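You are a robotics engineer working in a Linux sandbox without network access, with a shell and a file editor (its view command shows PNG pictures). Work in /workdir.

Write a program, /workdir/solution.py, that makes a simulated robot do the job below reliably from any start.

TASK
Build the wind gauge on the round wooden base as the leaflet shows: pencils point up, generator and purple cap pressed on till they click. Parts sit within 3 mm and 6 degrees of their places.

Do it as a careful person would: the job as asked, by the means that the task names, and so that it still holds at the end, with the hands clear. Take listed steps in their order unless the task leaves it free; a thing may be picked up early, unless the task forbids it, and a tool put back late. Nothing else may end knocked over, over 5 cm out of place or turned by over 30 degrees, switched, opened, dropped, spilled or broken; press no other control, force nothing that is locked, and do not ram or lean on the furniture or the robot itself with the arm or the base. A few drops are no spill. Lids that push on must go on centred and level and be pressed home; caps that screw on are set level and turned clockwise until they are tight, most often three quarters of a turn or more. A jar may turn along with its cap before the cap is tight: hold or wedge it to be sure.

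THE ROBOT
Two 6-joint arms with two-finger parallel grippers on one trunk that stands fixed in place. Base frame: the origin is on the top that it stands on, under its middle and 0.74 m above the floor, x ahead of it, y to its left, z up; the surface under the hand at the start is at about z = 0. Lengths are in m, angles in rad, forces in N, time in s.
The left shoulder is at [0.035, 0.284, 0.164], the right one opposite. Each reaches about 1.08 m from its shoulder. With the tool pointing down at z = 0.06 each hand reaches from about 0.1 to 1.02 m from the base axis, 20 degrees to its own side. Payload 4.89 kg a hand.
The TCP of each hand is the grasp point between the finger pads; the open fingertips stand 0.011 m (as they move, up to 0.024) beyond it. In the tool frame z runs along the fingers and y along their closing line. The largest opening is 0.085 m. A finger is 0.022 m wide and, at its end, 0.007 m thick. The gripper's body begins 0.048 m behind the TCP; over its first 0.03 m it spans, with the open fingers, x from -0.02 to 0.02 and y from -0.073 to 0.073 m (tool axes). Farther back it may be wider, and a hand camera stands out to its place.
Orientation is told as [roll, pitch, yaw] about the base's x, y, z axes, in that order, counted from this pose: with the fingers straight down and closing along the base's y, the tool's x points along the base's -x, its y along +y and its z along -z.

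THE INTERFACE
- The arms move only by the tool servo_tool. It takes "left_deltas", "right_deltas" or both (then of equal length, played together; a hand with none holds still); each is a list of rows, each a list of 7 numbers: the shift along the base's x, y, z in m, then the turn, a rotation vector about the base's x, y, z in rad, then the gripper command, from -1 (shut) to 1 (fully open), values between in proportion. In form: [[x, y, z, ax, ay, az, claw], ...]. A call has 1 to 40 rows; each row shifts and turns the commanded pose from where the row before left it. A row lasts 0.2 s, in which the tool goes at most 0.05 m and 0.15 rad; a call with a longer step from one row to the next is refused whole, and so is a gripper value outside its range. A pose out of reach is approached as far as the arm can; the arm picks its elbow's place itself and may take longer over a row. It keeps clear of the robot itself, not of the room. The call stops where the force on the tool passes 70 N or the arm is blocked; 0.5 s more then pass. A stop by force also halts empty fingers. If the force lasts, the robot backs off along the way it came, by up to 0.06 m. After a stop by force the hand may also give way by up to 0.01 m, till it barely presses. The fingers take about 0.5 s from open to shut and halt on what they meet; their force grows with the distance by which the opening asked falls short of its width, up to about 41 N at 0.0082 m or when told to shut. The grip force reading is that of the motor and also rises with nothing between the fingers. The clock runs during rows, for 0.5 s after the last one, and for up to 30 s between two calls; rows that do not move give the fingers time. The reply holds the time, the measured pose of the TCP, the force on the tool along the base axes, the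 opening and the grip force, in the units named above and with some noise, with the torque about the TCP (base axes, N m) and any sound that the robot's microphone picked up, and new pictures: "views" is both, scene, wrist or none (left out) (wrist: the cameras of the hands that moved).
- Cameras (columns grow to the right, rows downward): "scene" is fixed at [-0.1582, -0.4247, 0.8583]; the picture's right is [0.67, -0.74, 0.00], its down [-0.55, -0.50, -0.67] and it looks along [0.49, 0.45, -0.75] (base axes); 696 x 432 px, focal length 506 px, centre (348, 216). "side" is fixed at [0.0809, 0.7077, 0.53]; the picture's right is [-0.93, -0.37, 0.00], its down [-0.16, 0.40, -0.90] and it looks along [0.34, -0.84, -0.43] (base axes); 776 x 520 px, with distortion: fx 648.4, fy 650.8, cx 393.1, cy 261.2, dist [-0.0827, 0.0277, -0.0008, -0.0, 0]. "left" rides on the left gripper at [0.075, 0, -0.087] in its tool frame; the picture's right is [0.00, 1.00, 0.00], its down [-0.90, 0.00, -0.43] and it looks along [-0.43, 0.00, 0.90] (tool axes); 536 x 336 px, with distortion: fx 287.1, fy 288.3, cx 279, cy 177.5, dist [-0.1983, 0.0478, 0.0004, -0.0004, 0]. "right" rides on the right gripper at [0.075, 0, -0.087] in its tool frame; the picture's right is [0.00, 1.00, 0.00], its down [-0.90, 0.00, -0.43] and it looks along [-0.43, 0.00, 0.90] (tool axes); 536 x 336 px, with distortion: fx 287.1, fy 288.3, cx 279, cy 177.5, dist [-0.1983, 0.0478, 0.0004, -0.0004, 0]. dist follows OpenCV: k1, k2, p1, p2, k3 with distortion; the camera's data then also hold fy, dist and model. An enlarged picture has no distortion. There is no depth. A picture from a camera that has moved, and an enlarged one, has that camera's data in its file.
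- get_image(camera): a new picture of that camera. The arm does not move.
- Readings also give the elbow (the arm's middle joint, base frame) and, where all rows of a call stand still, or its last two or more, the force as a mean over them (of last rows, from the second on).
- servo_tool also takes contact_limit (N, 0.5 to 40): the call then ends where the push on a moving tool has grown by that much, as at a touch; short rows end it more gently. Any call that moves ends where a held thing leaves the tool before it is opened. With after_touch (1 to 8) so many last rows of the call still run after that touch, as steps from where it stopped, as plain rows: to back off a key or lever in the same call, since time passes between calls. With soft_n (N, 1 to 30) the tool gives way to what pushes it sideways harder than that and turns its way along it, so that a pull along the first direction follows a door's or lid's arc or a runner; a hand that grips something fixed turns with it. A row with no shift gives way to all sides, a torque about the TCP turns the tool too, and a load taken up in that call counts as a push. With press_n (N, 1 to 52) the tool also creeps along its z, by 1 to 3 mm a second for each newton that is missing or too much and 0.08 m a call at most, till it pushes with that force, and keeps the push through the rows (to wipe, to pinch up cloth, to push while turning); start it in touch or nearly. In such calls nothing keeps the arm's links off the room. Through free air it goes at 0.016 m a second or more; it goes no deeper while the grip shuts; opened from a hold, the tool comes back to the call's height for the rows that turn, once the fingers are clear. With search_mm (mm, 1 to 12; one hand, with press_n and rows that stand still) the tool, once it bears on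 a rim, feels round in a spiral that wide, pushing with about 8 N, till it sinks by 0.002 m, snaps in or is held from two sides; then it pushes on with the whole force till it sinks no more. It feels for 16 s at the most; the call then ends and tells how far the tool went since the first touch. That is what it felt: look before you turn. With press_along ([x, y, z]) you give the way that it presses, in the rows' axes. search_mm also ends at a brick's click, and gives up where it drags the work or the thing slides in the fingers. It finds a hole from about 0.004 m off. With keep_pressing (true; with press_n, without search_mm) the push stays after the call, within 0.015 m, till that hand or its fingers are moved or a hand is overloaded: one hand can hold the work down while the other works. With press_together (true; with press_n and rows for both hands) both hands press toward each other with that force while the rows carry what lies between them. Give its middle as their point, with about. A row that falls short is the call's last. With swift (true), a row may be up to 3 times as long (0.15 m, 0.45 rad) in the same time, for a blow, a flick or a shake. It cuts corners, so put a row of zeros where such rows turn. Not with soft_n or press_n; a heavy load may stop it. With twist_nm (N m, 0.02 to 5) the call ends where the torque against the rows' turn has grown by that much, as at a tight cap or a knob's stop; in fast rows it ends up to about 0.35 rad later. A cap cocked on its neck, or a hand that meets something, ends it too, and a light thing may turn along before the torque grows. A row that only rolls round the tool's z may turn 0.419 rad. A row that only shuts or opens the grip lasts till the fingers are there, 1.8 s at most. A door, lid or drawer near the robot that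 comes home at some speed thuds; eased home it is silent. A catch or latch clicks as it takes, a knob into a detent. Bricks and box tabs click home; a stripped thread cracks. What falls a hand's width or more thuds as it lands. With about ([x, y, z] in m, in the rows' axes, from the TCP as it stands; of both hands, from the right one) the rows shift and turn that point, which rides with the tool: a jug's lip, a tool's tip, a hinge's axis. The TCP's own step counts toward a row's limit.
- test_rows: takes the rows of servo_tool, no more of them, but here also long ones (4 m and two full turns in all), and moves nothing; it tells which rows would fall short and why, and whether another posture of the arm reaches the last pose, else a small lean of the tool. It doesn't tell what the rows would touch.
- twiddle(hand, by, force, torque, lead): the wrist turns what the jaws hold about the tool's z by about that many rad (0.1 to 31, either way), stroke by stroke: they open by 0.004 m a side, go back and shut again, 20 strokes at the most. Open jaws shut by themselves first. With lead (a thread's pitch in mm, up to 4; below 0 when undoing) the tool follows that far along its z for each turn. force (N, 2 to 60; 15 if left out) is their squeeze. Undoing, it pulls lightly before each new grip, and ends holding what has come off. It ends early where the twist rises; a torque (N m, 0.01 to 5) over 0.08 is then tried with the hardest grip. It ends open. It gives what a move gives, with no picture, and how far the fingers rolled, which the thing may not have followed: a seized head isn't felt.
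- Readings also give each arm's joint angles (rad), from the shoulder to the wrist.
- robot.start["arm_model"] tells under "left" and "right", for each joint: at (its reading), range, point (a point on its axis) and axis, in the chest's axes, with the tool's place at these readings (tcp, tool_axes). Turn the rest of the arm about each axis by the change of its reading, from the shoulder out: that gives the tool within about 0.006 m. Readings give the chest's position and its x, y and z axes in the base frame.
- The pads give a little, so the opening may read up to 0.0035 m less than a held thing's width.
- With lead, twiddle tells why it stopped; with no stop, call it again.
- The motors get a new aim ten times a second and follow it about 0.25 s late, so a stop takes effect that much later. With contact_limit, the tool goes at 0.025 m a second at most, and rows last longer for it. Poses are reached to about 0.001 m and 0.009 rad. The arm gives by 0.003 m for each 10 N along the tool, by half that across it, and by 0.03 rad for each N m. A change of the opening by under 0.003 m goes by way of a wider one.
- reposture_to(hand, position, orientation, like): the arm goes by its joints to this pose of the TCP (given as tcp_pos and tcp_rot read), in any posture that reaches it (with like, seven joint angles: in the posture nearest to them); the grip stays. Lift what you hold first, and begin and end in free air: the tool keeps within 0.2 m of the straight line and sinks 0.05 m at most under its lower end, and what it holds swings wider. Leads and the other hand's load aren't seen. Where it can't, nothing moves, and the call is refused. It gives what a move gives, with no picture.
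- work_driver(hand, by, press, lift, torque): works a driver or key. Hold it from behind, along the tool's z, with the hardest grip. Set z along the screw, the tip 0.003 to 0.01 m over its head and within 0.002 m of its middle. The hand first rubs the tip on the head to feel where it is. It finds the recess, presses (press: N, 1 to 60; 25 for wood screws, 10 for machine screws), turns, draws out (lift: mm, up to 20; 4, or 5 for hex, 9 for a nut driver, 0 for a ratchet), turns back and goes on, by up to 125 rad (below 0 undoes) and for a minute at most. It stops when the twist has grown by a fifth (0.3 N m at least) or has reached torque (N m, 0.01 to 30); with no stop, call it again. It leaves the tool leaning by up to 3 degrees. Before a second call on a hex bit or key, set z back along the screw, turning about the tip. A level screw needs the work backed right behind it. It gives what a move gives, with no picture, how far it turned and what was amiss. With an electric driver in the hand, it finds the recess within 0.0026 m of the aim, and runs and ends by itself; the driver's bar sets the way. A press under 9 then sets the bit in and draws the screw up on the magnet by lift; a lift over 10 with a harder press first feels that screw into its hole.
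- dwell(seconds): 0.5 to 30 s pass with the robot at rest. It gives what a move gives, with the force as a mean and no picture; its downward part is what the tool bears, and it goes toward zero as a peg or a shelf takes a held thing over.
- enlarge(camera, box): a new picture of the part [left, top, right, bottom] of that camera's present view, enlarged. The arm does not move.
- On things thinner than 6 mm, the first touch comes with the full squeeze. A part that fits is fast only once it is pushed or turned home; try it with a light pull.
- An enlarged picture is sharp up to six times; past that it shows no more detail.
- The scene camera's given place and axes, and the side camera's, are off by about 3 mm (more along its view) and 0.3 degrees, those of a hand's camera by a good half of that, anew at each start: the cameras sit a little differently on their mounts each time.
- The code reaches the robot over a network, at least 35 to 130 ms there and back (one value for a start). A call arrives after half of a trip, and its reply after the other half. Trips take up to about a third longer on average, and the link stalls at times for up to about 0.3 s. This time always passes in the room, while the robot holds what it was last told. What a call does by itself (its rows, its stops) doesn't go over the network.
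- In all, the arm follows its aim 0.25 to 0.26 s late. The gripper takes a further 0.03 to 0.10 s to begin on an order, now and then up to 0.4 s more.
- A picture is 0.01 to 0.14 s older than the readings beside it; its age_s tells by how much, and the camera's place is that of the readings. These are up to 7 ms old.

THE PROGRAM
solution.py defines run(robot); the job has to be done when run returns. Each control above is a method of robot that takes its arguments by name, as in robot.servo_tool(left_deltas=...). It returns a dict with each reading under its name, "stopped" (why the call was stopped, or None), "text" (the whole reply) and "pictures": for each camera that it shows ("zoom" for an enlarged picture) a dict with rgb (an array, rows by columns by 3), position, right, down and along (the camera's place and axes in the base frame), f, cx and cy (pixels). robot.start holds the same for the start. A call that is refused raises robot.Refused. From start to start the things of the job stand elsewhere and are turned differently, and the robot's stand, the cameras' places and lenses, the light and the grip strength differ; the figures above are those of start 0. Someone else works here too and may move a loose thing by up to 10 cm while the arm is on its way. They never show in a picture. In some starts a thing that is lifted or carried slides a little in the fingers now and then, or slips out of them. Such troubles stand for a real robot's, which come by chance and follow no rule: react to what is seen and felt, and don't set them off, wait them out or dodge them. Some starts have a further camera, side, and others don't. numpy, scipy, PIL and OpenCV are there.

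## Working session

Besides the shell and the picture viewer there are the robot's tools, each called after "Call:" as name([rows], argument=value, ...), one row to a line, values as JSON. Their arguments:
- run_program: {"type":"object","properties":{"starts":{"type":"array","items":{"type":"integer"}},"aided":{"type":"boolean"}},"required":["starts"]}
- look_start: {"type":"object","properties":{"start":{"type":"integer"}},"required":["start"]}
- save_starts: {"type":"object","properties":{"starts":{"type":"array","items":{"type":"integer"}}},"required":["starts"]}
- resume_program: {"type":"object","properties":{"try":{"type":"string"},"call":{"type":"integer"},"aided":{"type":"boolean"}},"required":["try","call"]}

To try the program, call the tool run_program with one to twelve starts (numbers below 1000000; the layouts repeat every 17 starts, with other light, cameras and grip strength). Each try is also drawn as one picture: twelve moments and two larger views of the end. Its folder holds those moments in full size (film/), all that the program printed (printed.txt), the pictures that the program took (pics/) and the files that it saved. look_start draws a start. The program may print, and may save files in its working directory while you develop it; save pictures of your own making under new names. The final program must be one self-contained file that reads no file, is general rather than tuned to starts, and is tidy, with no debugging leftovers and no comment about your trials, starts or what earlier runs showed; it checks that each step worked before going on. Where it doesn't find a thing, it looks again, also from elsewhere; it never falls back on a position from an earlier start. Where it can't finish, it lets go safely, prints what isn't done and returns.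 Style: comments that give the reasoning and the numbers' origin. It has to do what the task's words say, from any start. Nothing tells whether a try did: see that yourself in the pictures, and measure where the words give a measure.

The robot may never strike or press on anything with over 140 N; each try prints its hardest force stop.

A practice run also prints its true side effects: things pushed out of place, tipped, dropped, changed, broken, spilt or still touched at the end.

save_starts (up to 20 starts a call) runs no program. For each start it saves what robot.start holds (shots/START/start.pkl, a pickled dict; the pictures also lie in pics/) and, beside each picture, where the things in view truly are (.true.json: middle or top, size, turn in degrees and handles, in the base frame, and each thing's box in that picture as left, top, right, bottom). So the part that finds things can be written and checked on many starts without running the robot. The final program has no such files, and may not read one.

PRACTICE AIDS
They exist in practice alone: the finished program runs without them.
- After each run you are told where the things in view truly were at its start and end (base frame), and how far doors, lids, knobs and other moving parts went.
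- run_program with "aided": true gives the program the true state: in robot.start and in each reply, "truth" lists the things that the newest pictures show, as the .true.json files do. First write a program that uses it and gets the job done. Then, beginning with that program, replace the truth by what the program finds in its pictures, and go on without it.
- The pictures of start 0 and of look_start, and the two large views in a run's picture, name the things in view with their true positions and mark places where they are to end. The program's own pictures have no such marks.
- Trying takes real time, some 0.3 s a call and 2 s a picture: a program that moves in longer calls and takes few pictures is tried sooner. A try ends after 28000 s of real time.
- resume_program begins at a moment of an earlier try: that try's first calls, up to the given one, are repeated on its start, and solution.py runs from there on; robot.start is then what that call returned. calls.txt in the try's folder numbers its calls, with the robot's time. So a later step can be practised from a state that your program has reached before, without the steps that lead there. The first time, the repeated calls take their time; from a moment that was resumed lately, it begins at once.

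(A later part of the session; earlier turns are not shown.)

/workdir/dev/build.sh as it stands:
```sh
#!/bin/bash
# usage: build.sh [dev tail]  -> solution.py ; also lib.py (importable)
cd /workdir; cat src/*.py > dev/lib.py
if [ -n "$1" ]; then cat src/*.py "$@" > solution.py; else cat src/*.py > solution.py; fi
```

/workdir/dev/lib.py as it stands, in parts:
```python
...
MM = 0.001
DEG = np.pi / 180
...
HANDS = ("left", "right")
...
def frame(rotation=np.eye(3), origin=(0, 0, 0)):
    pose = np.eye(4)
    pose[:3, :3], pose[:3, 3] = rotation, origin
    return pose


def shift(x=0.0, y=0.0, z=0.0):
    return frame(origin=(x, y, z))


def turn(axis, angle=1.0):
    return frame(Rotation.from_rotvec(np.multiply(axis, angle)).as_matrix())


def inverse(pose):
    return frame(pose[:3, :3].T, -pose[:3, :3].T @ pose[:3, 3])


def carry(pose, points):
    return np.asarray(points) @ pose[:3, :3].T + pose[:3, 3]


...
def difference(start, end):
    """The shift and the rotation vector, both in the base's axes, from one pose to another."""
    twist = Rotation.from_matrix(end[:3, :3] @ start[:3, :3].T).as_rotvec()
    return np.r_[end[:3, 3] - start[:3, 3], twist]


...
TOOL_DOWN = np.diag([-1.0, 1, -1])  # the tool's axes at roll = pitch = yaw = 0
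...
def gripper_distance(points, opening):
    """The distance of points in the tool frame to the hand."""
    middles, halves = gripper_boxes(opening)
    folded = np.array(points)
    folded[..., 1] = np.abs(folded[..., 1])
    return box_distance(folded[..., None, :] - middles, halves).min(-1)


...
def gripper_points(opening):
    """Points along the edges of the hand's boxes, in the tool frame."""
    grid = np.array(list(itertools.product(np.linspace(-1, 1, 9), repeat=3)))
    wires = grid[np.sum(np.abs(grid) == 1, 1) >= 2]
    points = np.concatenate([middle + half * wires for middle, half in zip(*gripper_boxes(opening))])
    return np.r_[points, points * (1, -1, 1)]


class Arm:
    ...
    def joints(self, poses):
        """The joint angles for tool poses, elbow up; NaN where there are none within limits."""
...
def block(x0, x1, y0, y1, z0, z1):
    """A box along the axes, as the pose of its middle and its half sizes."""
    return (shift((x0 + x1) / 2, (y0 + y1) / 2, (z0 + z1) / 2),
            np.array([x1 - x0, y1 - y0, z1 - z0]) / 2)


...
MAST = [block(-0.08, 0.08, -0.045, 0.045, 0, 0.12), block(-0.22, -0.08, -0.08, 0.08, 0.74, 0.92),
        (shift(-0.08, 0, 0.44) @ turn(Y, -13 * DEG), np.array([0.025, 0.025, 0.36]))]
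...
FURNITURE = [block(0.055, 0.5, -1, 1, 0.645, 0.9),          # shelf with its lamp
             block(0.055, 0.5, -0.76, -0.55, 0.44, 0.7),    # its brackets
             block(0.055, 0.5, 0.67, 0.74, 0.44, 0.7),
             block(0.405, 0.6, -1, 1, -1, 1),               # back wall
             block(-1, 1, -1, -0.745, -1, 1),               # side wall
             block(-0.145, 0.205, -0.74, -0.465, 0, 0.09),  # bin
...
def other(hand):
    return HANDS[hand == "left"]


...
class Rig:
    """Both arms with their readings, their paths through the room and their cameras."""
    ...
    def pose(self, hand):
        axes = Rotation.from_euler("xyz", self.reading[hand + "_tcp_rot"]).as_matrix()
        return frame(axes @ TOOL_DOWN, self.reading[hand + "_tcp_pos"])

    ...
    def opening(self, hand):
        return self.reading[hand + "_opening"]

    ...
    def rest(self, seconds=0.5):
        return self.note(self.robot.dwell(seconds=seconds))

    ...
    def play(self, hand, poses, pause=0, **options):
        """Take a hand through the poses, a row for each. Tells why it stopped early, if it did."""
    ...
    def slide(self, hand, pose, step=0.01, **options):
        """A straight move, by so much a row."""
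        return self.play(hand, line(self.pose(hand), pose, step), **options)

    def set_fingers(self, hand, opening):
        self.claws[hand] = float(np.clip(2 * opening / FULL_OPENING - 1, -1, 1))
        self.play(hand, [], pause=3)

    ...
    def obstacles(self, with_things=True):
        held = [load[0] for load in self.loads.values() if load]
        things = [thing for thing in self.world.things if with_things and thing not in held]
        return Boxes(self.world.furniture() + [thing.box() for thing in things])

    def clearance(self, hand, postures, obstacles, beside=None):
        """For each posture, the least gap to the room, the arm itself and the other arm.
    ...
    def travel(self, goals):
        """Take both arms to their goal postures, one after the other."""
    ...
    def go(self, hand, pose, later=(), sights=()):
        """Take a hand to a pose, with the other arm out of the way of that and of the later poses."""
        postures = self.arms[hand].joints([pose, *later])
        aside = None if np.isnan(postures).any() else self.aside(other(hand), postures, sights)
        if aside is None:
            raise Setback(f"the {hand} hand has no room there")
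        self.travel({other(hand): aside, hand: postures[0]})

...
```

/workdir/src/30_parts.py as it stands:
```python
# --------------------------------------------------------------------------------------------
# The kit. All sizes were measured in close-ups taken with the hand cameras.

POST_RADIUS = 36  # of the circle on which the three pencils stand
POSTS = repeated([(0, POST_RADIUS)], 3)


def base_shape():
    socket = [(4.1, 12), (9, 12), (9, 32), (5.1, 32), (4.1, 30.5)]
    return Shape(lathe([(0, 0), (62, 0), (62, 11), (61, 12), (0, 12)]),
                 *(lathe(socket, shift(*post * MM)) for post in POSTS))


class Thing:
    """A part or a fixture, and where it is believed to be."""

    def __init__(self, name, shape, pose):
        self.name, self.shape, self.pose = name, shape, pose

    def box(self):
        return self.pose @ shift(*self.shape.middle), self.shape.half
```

View /tmp/o.png

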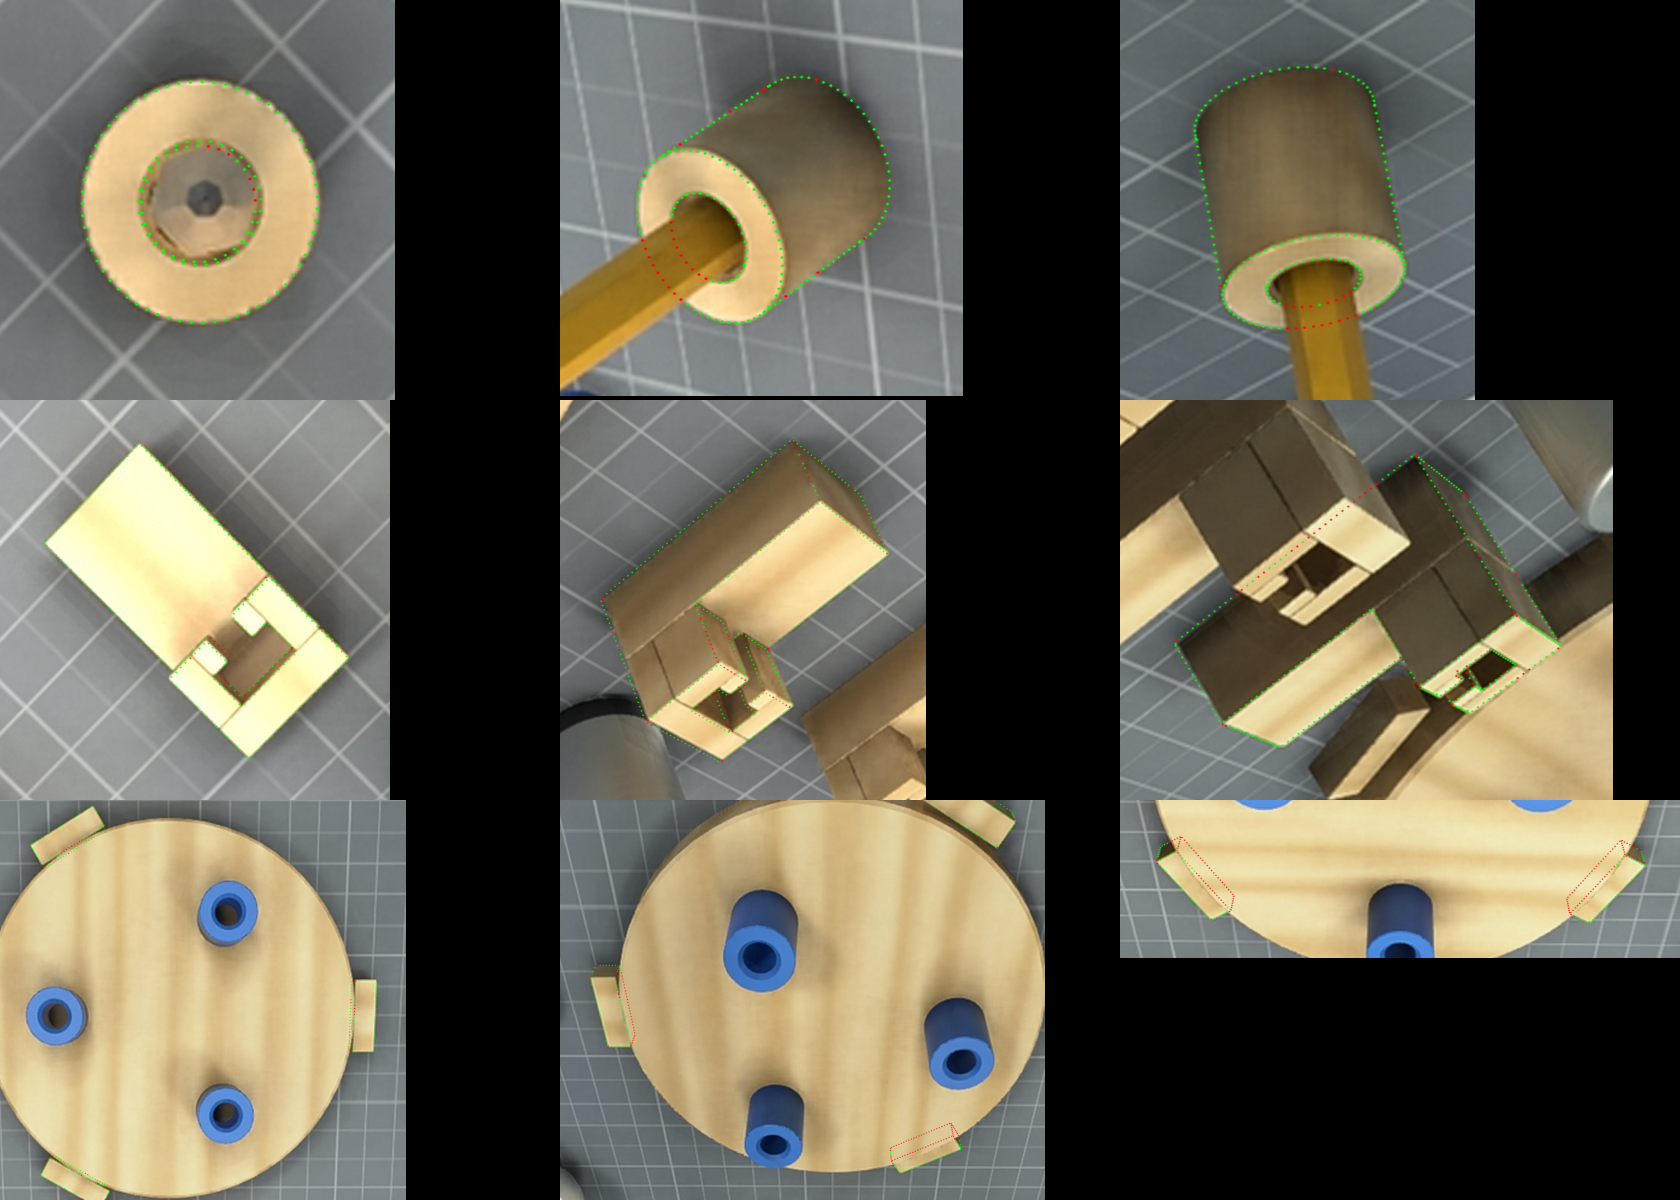

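```bash
cd /workdir
cat > dev/t_ctl.py <<'EOF'

class TW:
    def __init__(s): s.o=np.array([0.335,-0.045,0]); s.things=[]
    def furniture(s):
        return MAST+[(shift(*s.o)@p,h) for p,h in FURNITURE+[block(-0.1,0.07,-0.07,0.14,0,0.11),block(-0.25,0.2,-0.4,0.4,0,0.075),(shift(0.155,0,0)@turn(Y,30*DEG)@shift(0.05,0,0.15),np.array([0.05,0.31,0.16]))]]
def run(robot):
    rig=Rig(robot,TW()); rng=np.random.default_rng(1)
    def e(h,T): d=difference(rig.pose(h),T); return np.round(np.r_[d[:3]/MM,d[3:]/DEG],2).tolist()
    h='right'
    for mode in [dict(soft_n=30),dict(soft_n=30,contact_limit=5),dict(contact_limit=5)]:
        T=shift(0.3+rng.uniform(-.03,.03),-0.2+rng.uniform(-.03,.03),0.19)@frame(TOOL_DOWN)@turn(Z,rng.uniform(-1,1))
        rig.go(h,T); print(mode,'go',e(h,T))
        try:
            for i in range(3):
                t=rig.reading['time']; s=rig.play(h,[T],pause=1,**mode); print('  fix',s,e(h,T),round(rig.reading['time']-t,1))
            rig.rest(); print('  rest',e(h,T))
            T=shift(z=-0.04)@T
            t=rig.reading['time']; s=rig.slide(h,T,0.005,pause=1,**mode); print('  down',s,e(h,T),round(rig.reading['time']-t,1))
            rig.rest(); print('  rest',e(h,T))
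            T0=rig.pose(h)
            rig.set_fingers(h,0.03); print('  fingers',e(h,T0),rig.opening(h))
            rig.claws[h]=0.5; rig.play(h,[],pause=3,**mode); print('  fingers mode',e(h,T0),rig.opening(h))
        except robot.Refused as x: print('refused',x)
    # hands close together: scoop frame S, B from -Z on the handle, A on the tab
    S=shift(0.28,-0.0,0.22)@turn(Z,180*DEG)@turn(X,45*DEG)
    gB=shift(0.025,0,0.017)@frame(TOOL_DOWN)@turn(Y,0*DEG)
    gA=shift(0.0,0,0)@frame(np.c_[X,Z,-Y])@turn(Y,30*DEG)@shift(0,0,-0.018)
    best=None
    for yaw in np.arange(12)*30*DEG:
      for fa,fb in itertools.product((0,np.pi),repeat=2):
        S=shift(0.28,-0.0,0.22)@turn(Z,yaw)@turn(X,45*DEG)
        for A in HANDS:
            B=other(A); PA,PB=S@gA@turn(Z,fa),S@gB@turn(Z,fb)
            qa,qb=rig.arms[A].joints(PA)[0],rig.arms[B].joints([PB@shift(z=-0.09),PB])
            if np.isnan(qa).any() or np.isnan(qb).any(): continue
            c=min(rig.clearance(A,qa,rig.obstacles(),qb[0])[0],rig.clearance(B,qb[0],rig.obstacles(),qa)[0])
            g=gripper_distance(carry(inverse(PA)@PB,gripper_points(0.012)),0.014).min()
            if g>0.002 and (best is None or c>best[0]): best=(c,g,A,B,PA,PB,qa,qb)
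    c,g,A,B,PA,PB,qa,qb=best; print(c,g,A,np.round(qa,2),np.round(qb[1],2))
    rig.set_fingers(A,0.014); rig.set_fingers(B,0.012)
    rig.travel({A:qa,B:qb[0]})
    rig.play(A,[PA],pause=1,soft_n=30)
    for d in (0.05,0.03,0.015,0.005,0):
        T=PB@shift(z=-d)
        s=rig.slide(B,T,0.006,pause=1,soft_n=30); print(d,s,e(B,T),e(A,PA),rig.reading[B+'_ft_force'],round(1000*gripper_distance(carry(inverse(rig.pose(A))@rig.pose(B),gripper_points(0.012)),0.014).min(),1))
    print(rig.reading['text'][:900])
    T=PB@shift(z=-0.03); s=rig.slide(B,T,0.006,pause=1); print('plain out',s,e(B,T))
    s=rig.slide(B,PB,0.006,pause=1,views='both'); print('plain in',s,e(B,PB),e(A,PA))
EOF
dev/build.sh dev/t_ctl.py
```

```text
(no output)
```

Call:
run_program(starts=[0], aided=true)

```text
start 0: the program ran to its end; ended at 62 s after 39 calls; force stops 0; side effects: none; picture: runs/011_start0/film.png
truly, at the start (base frame, m): half pencil middle [0.27, 0.07, 0.056], turned -90.0 degrees; spacer sleeve middle [0.205, 0.123, 0.032], turned 16.0 degrees; half pencil middle [0.325, 0.07, 0.056], turned -70.0 degrees; spacer sleeve middle [0.408, 0.084, 0.032], turned -20.0 degrees; half pencil middle [0.38, 0.07, 0.056], turned -50.0 degrees; spacer sleeve middle [0.427, -0.027, 0.032], turned -112.0 degrees; tower deck middle [0.206, -0.015, 0.022], turned 102.0 degrees; rotor hub middle [0.442, -0.253, 0.021], turned 98.0 degrees; wind scoop middle [0.241, -0.291, 0.019], turned -40.0 degrees; wind scoop middle [0.213, -0.121, 0.016], turned 4.0 degrees; wind scoop middle [0.152, -0.294, 0.007], turned 1.0 degrees; wind scoop middle [0.458, -0.156, 0.019], turned 87.0 degrees; locking disc middle [0.12, -0.213, 0.004], turned -59.0 degrees; small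 generator middle [0.301, -0.173, 0.043], turned -163.0 degrees; spindle cap middle [0.314, -0.27, 0.02], turned 68.0 degrees; tower base middle [0.335, -0.045, 0.028], turned -90.0 degrees
truly, at the end (base frame, m): half pencil middle [0.27, 0.07, 0.056], turned -90.0 degrees; spacer sleeve middle [0.205, 0.123, 0.032], turned 16.0 degrees; half pencil middle [0.325, 0.07, 0.056], turned -70.0 degrees; spacer sleeve middle [0.408, 0.084, 0.032], turned -20.0 degrees; half pencil middle [0.38, 0.07, 0.056], turned -50.0 degrees; spacer sleeve middle [0.427, -0.027, 0.032], turned -112.0 degrees; tower deck middle [0.206, -0.015, 0.022], turned 102.0 degrees; rotor hub middle [0.442, -0.253, 0.021], turned 98.0 degrees; wind scoop middle [0.241, -0.291, 0.019], turned -40.0 degrees; wind scoop middle [0.213, -0.121, 0.016], turned 4.0 degrees; wind scoop middle [0.152, -0.294, 0.007], turned 1.0 degrees; wind scoop middle [0.458, -0.156, 0.019], turned 87.0 degrees; locking disc middle [0.12, -0.213, 0.004], turned -59.0 degrees; small generator middle [0.301, -0.173, 0.043], turned -163.0 degrees; spindle cap middle [0.314, -0.27, 0.02], turned 68.0 degrees; tower base middle [0.335, -0.045, 0.028], turned -90.0 degrees
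t': 5} go [-0.08, 0.01, 0.8, -0.24, 0.08, -0.04]
  fix None [0.02, 0.01, -0.1, -0.24, 0.08, -0.09] 1.0
  fix None [-0.08, 0.21, 0.2, 0.53, -0.03, -0.1] 0.9
  fix None [-0.08, 0.21, 0.1, -0.19, 0.09, 0.36] 1.0
  rest [-0.08, 0.21, 0.2, -0.19, 0.09, 0.36]
  down None [-0.28, 0.01, -0.1, -0.17, -0.03, -0.09] 2.4
  rest [-0.28, 0.01, -0.2, -0.17, -0.03, -0.09]
  fingers [0.1, 0.0, 0.1, 0.0, 0.0, 0.0] 0.0307
  fingers mode [0.0, 0.0, 0.0, 0.0, 0.0, 0.0] 0.0646
{'contact_limit': 5} go [0.56, 0.65, 0.2, 0.11, -0.01, 0.1]
  fix None [-0.84, -0.75, 0.2, 0.17, -0.02, 0.1] 0.9
  fix None [-0.24, -0.25, -0.4, -0.4, 0.04, -0.3] 1.0
  fix None [0.76, -0.35, 0.4, 0.11, -0.01, 0.1] 1.0
  rest [0.76, -0.25, 0.3, 0.11, -0.01, 0.1]
  down None [-0.24, 0.45, 0.9, 0.11, -0.01, 0.1] 2.4
  rest [-0.24, 0.45, 0.9, 0.11, -0.01, 0.1]
  fingers [0.0, 0.0, 0.0, 0.0, 0.0, 0.0] 0.0303
  fingers mode [0.0, 0.0, 0.0, 0.0, 0.0, 0.0] 0.0643
0.041447889768900126 0.004124355652982189 left [ 0.73 -0.23  2.59  3.26  1.45 -2.13] [ 0.36 -0.28  2.39  2.46  0.85  0.49]
0.05 None [0.0, -0.48, -0.32, -0.21, -0.29, 0.12] [0.1, 0.12, -0.18, -0.07, -0.11, 0.07] [-1.3, 0.5, -0.2] 22.6
0.03 None [0.2, -0.33, 0.03, 0.19, -0.0, 0.11] [0.1, 0.12, -0.18, -0.07, -0.11, 0.07] [-0.4, -1.0, -0.3] 7.3
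0.015 None [-0.3, 0.17, -0.17, 0.19, 0.11, 0.11] [0.1, 0.02, -0.18, -0.07, -0.11, 0.07] [0.0, -0.4, 0.1] 4.5
0.005 None [0.0, 0.14, -0.54, -0.38, 0.0, 0.0] [0.1, 0.12, -0.18, -0.07, -0.11, 0.07] [-0.1, -0.8, -0.3] 4.4
0 None [0.4, 0.18, 0.62, 0.31, 0.0, 0.0] [0.1, 0.12, -0.18, -0.07, -0.11, 0.07] [0.0, 1.2, -0.6] 3.5
time: 58.0
left_tcp_pos: [0.2709, 0.0109, 0.2312]
left_tcp_rot: [0.855, 0.36, -2.756]
left_ft_force: [0.0, 0.0, -0.6]
left_wrist_torque: [-0.03, 0.0, 0.01]
left_opening: 0.0134
left_gripper_force: 0.0
left_joint angles: [0.731, -0.234, 0.0, 2.587, 3.257, 1.447, -2.129]
left_elbow: [-0.0183, 0.4818, 0.5804]
right_tcp_pos: [0.3046, -0.0122, 0.2314]
right_tcp_rot: [0.78, 0.0, 0.0]
right_ft_force: [0.0, 1.2, -0.6]
right_wrist_torque: [0.0, -0.02, -0.02]
right_opening: 0.0119
right_gripper_force: 0.1
right_joint angles: [0.367, -0.278, 0.0, 2.391, 2.457, 0.855, 0.497]
right_elbow: [-0.051, -0.4545, 0.5736]
right joints allow a turn about the tool's z of: [2.443, -3.491]
chest position: [0.0, 0.0, 0.164]
chest axes: [[1.0, 0.0, 0.0], [0.0, 1.0, 0.0], [0.0, 0.0, 1.0]]
plain out None [-1.5, -0.33, -0.27, 0.31, -0.0, 0.11]
plain in None [2.2, 1.18, 1.22, -0.44, -0.0, -0.4] [0.1, 0.12, -0.18, -0.07, -0.11, 0.07]
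```

```bash
cd /workdir && head -20 runs/011_start0/printed.txt; ls runs/011_start0 runs/011_start0/pics; head -12 runs/011_start0/calls.txt | cut -c1-250
```

```text
{'soft_n': 30} go [1.71, 0.83, -0.1, -0.06, 0.25, 0.1]
  fix None [0.21, -0.57, -0.4, 0.27, -0.14, 0.1] 0.9
  fix None [0.21, 0.23, -0.1, -0.13, -0.11, -0.25] 1.0
  fix None [0.21, 0.23, -0.1, -0.13, -0.11, -0.25] 1.0
  rest [0.21, 0.23, -0.1, -0.13, -0.11, -0.25]
  down None [-0.09, 0.03, 0.4, 0.29, 0.1, 0.27] 2.6
  rest [-0.09, 0.03, 0.4, 0.22, 0.19, 0.27]
  fingers [0.0, 0.0, 0.0, 0.07, -0.09, 0.0] 0.03
  fingers mode [0.0, 0.0, 0.0, 0.07, -0.09, 0.0] 0.0645
{'soft_n': 30, 'contact_limit': 5} go [-0.08, 0.01, 0.8, -0.24, 0.08, -0.04]
  fix None [0.02, 0.01, -0.1, -0.24, 0.08, -0.09] 1.0
  fix None [-0.08, 0.21, 0.2, 0.53, -0.03, -0.1] 0.9
  fix None [-0.08, 0.21, 0.1, -0.19, 0.09, 0.36] 1.0
  rest [-0.08, 0.21, 0.2, -0.19, 0.09, 0.36]
  down None [-0.28, 0.01, -0.1, -0.17, -0.03, -0.09] 2.4
  rest [-0.28, 0.01, -0.2, -0.17, -0.03, -0.09]
  fingers [0.1, 0.0, 0.1, 0.0, 0.0, 0.0] 0.0307
  fingers mode [0.0, 0.0, 0.0, 0.0, 0.0, 0.0] 0.0646
{'contact_limit': 5} go [0.56, 0.65, 0.2, 0.11, -0.01, 0.1]
  fix None [-0.84, -0.75, 0.2, 0.17, -0.02, 0.1] 0.9
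runs/011_start0:
calls.txt
film
film.png
pics
printed.txt
solution.py

runs/011_start0/pics:
000_left.json
000_left.png
000_right.json
000_right.png
000_scene.json
000_scene.png
000_side.json
000_side.png
049_right.json
049_right.png
049_scene.json
049_scene.png
1 2.5 s servo_tool
2 3.4 s servo_tool
3 4.4 s servo_tool
4 5.4 s servo_tool
5 6.4 s dwell
6 9.0 s servo_tool
7 10.1 s dwell
8 11.6 s servo_tool
9 13.0 s servo_tool
10 15.2 s servo_tool
11 16.2 s servo_tool
12 17.1 s servo_tool
```

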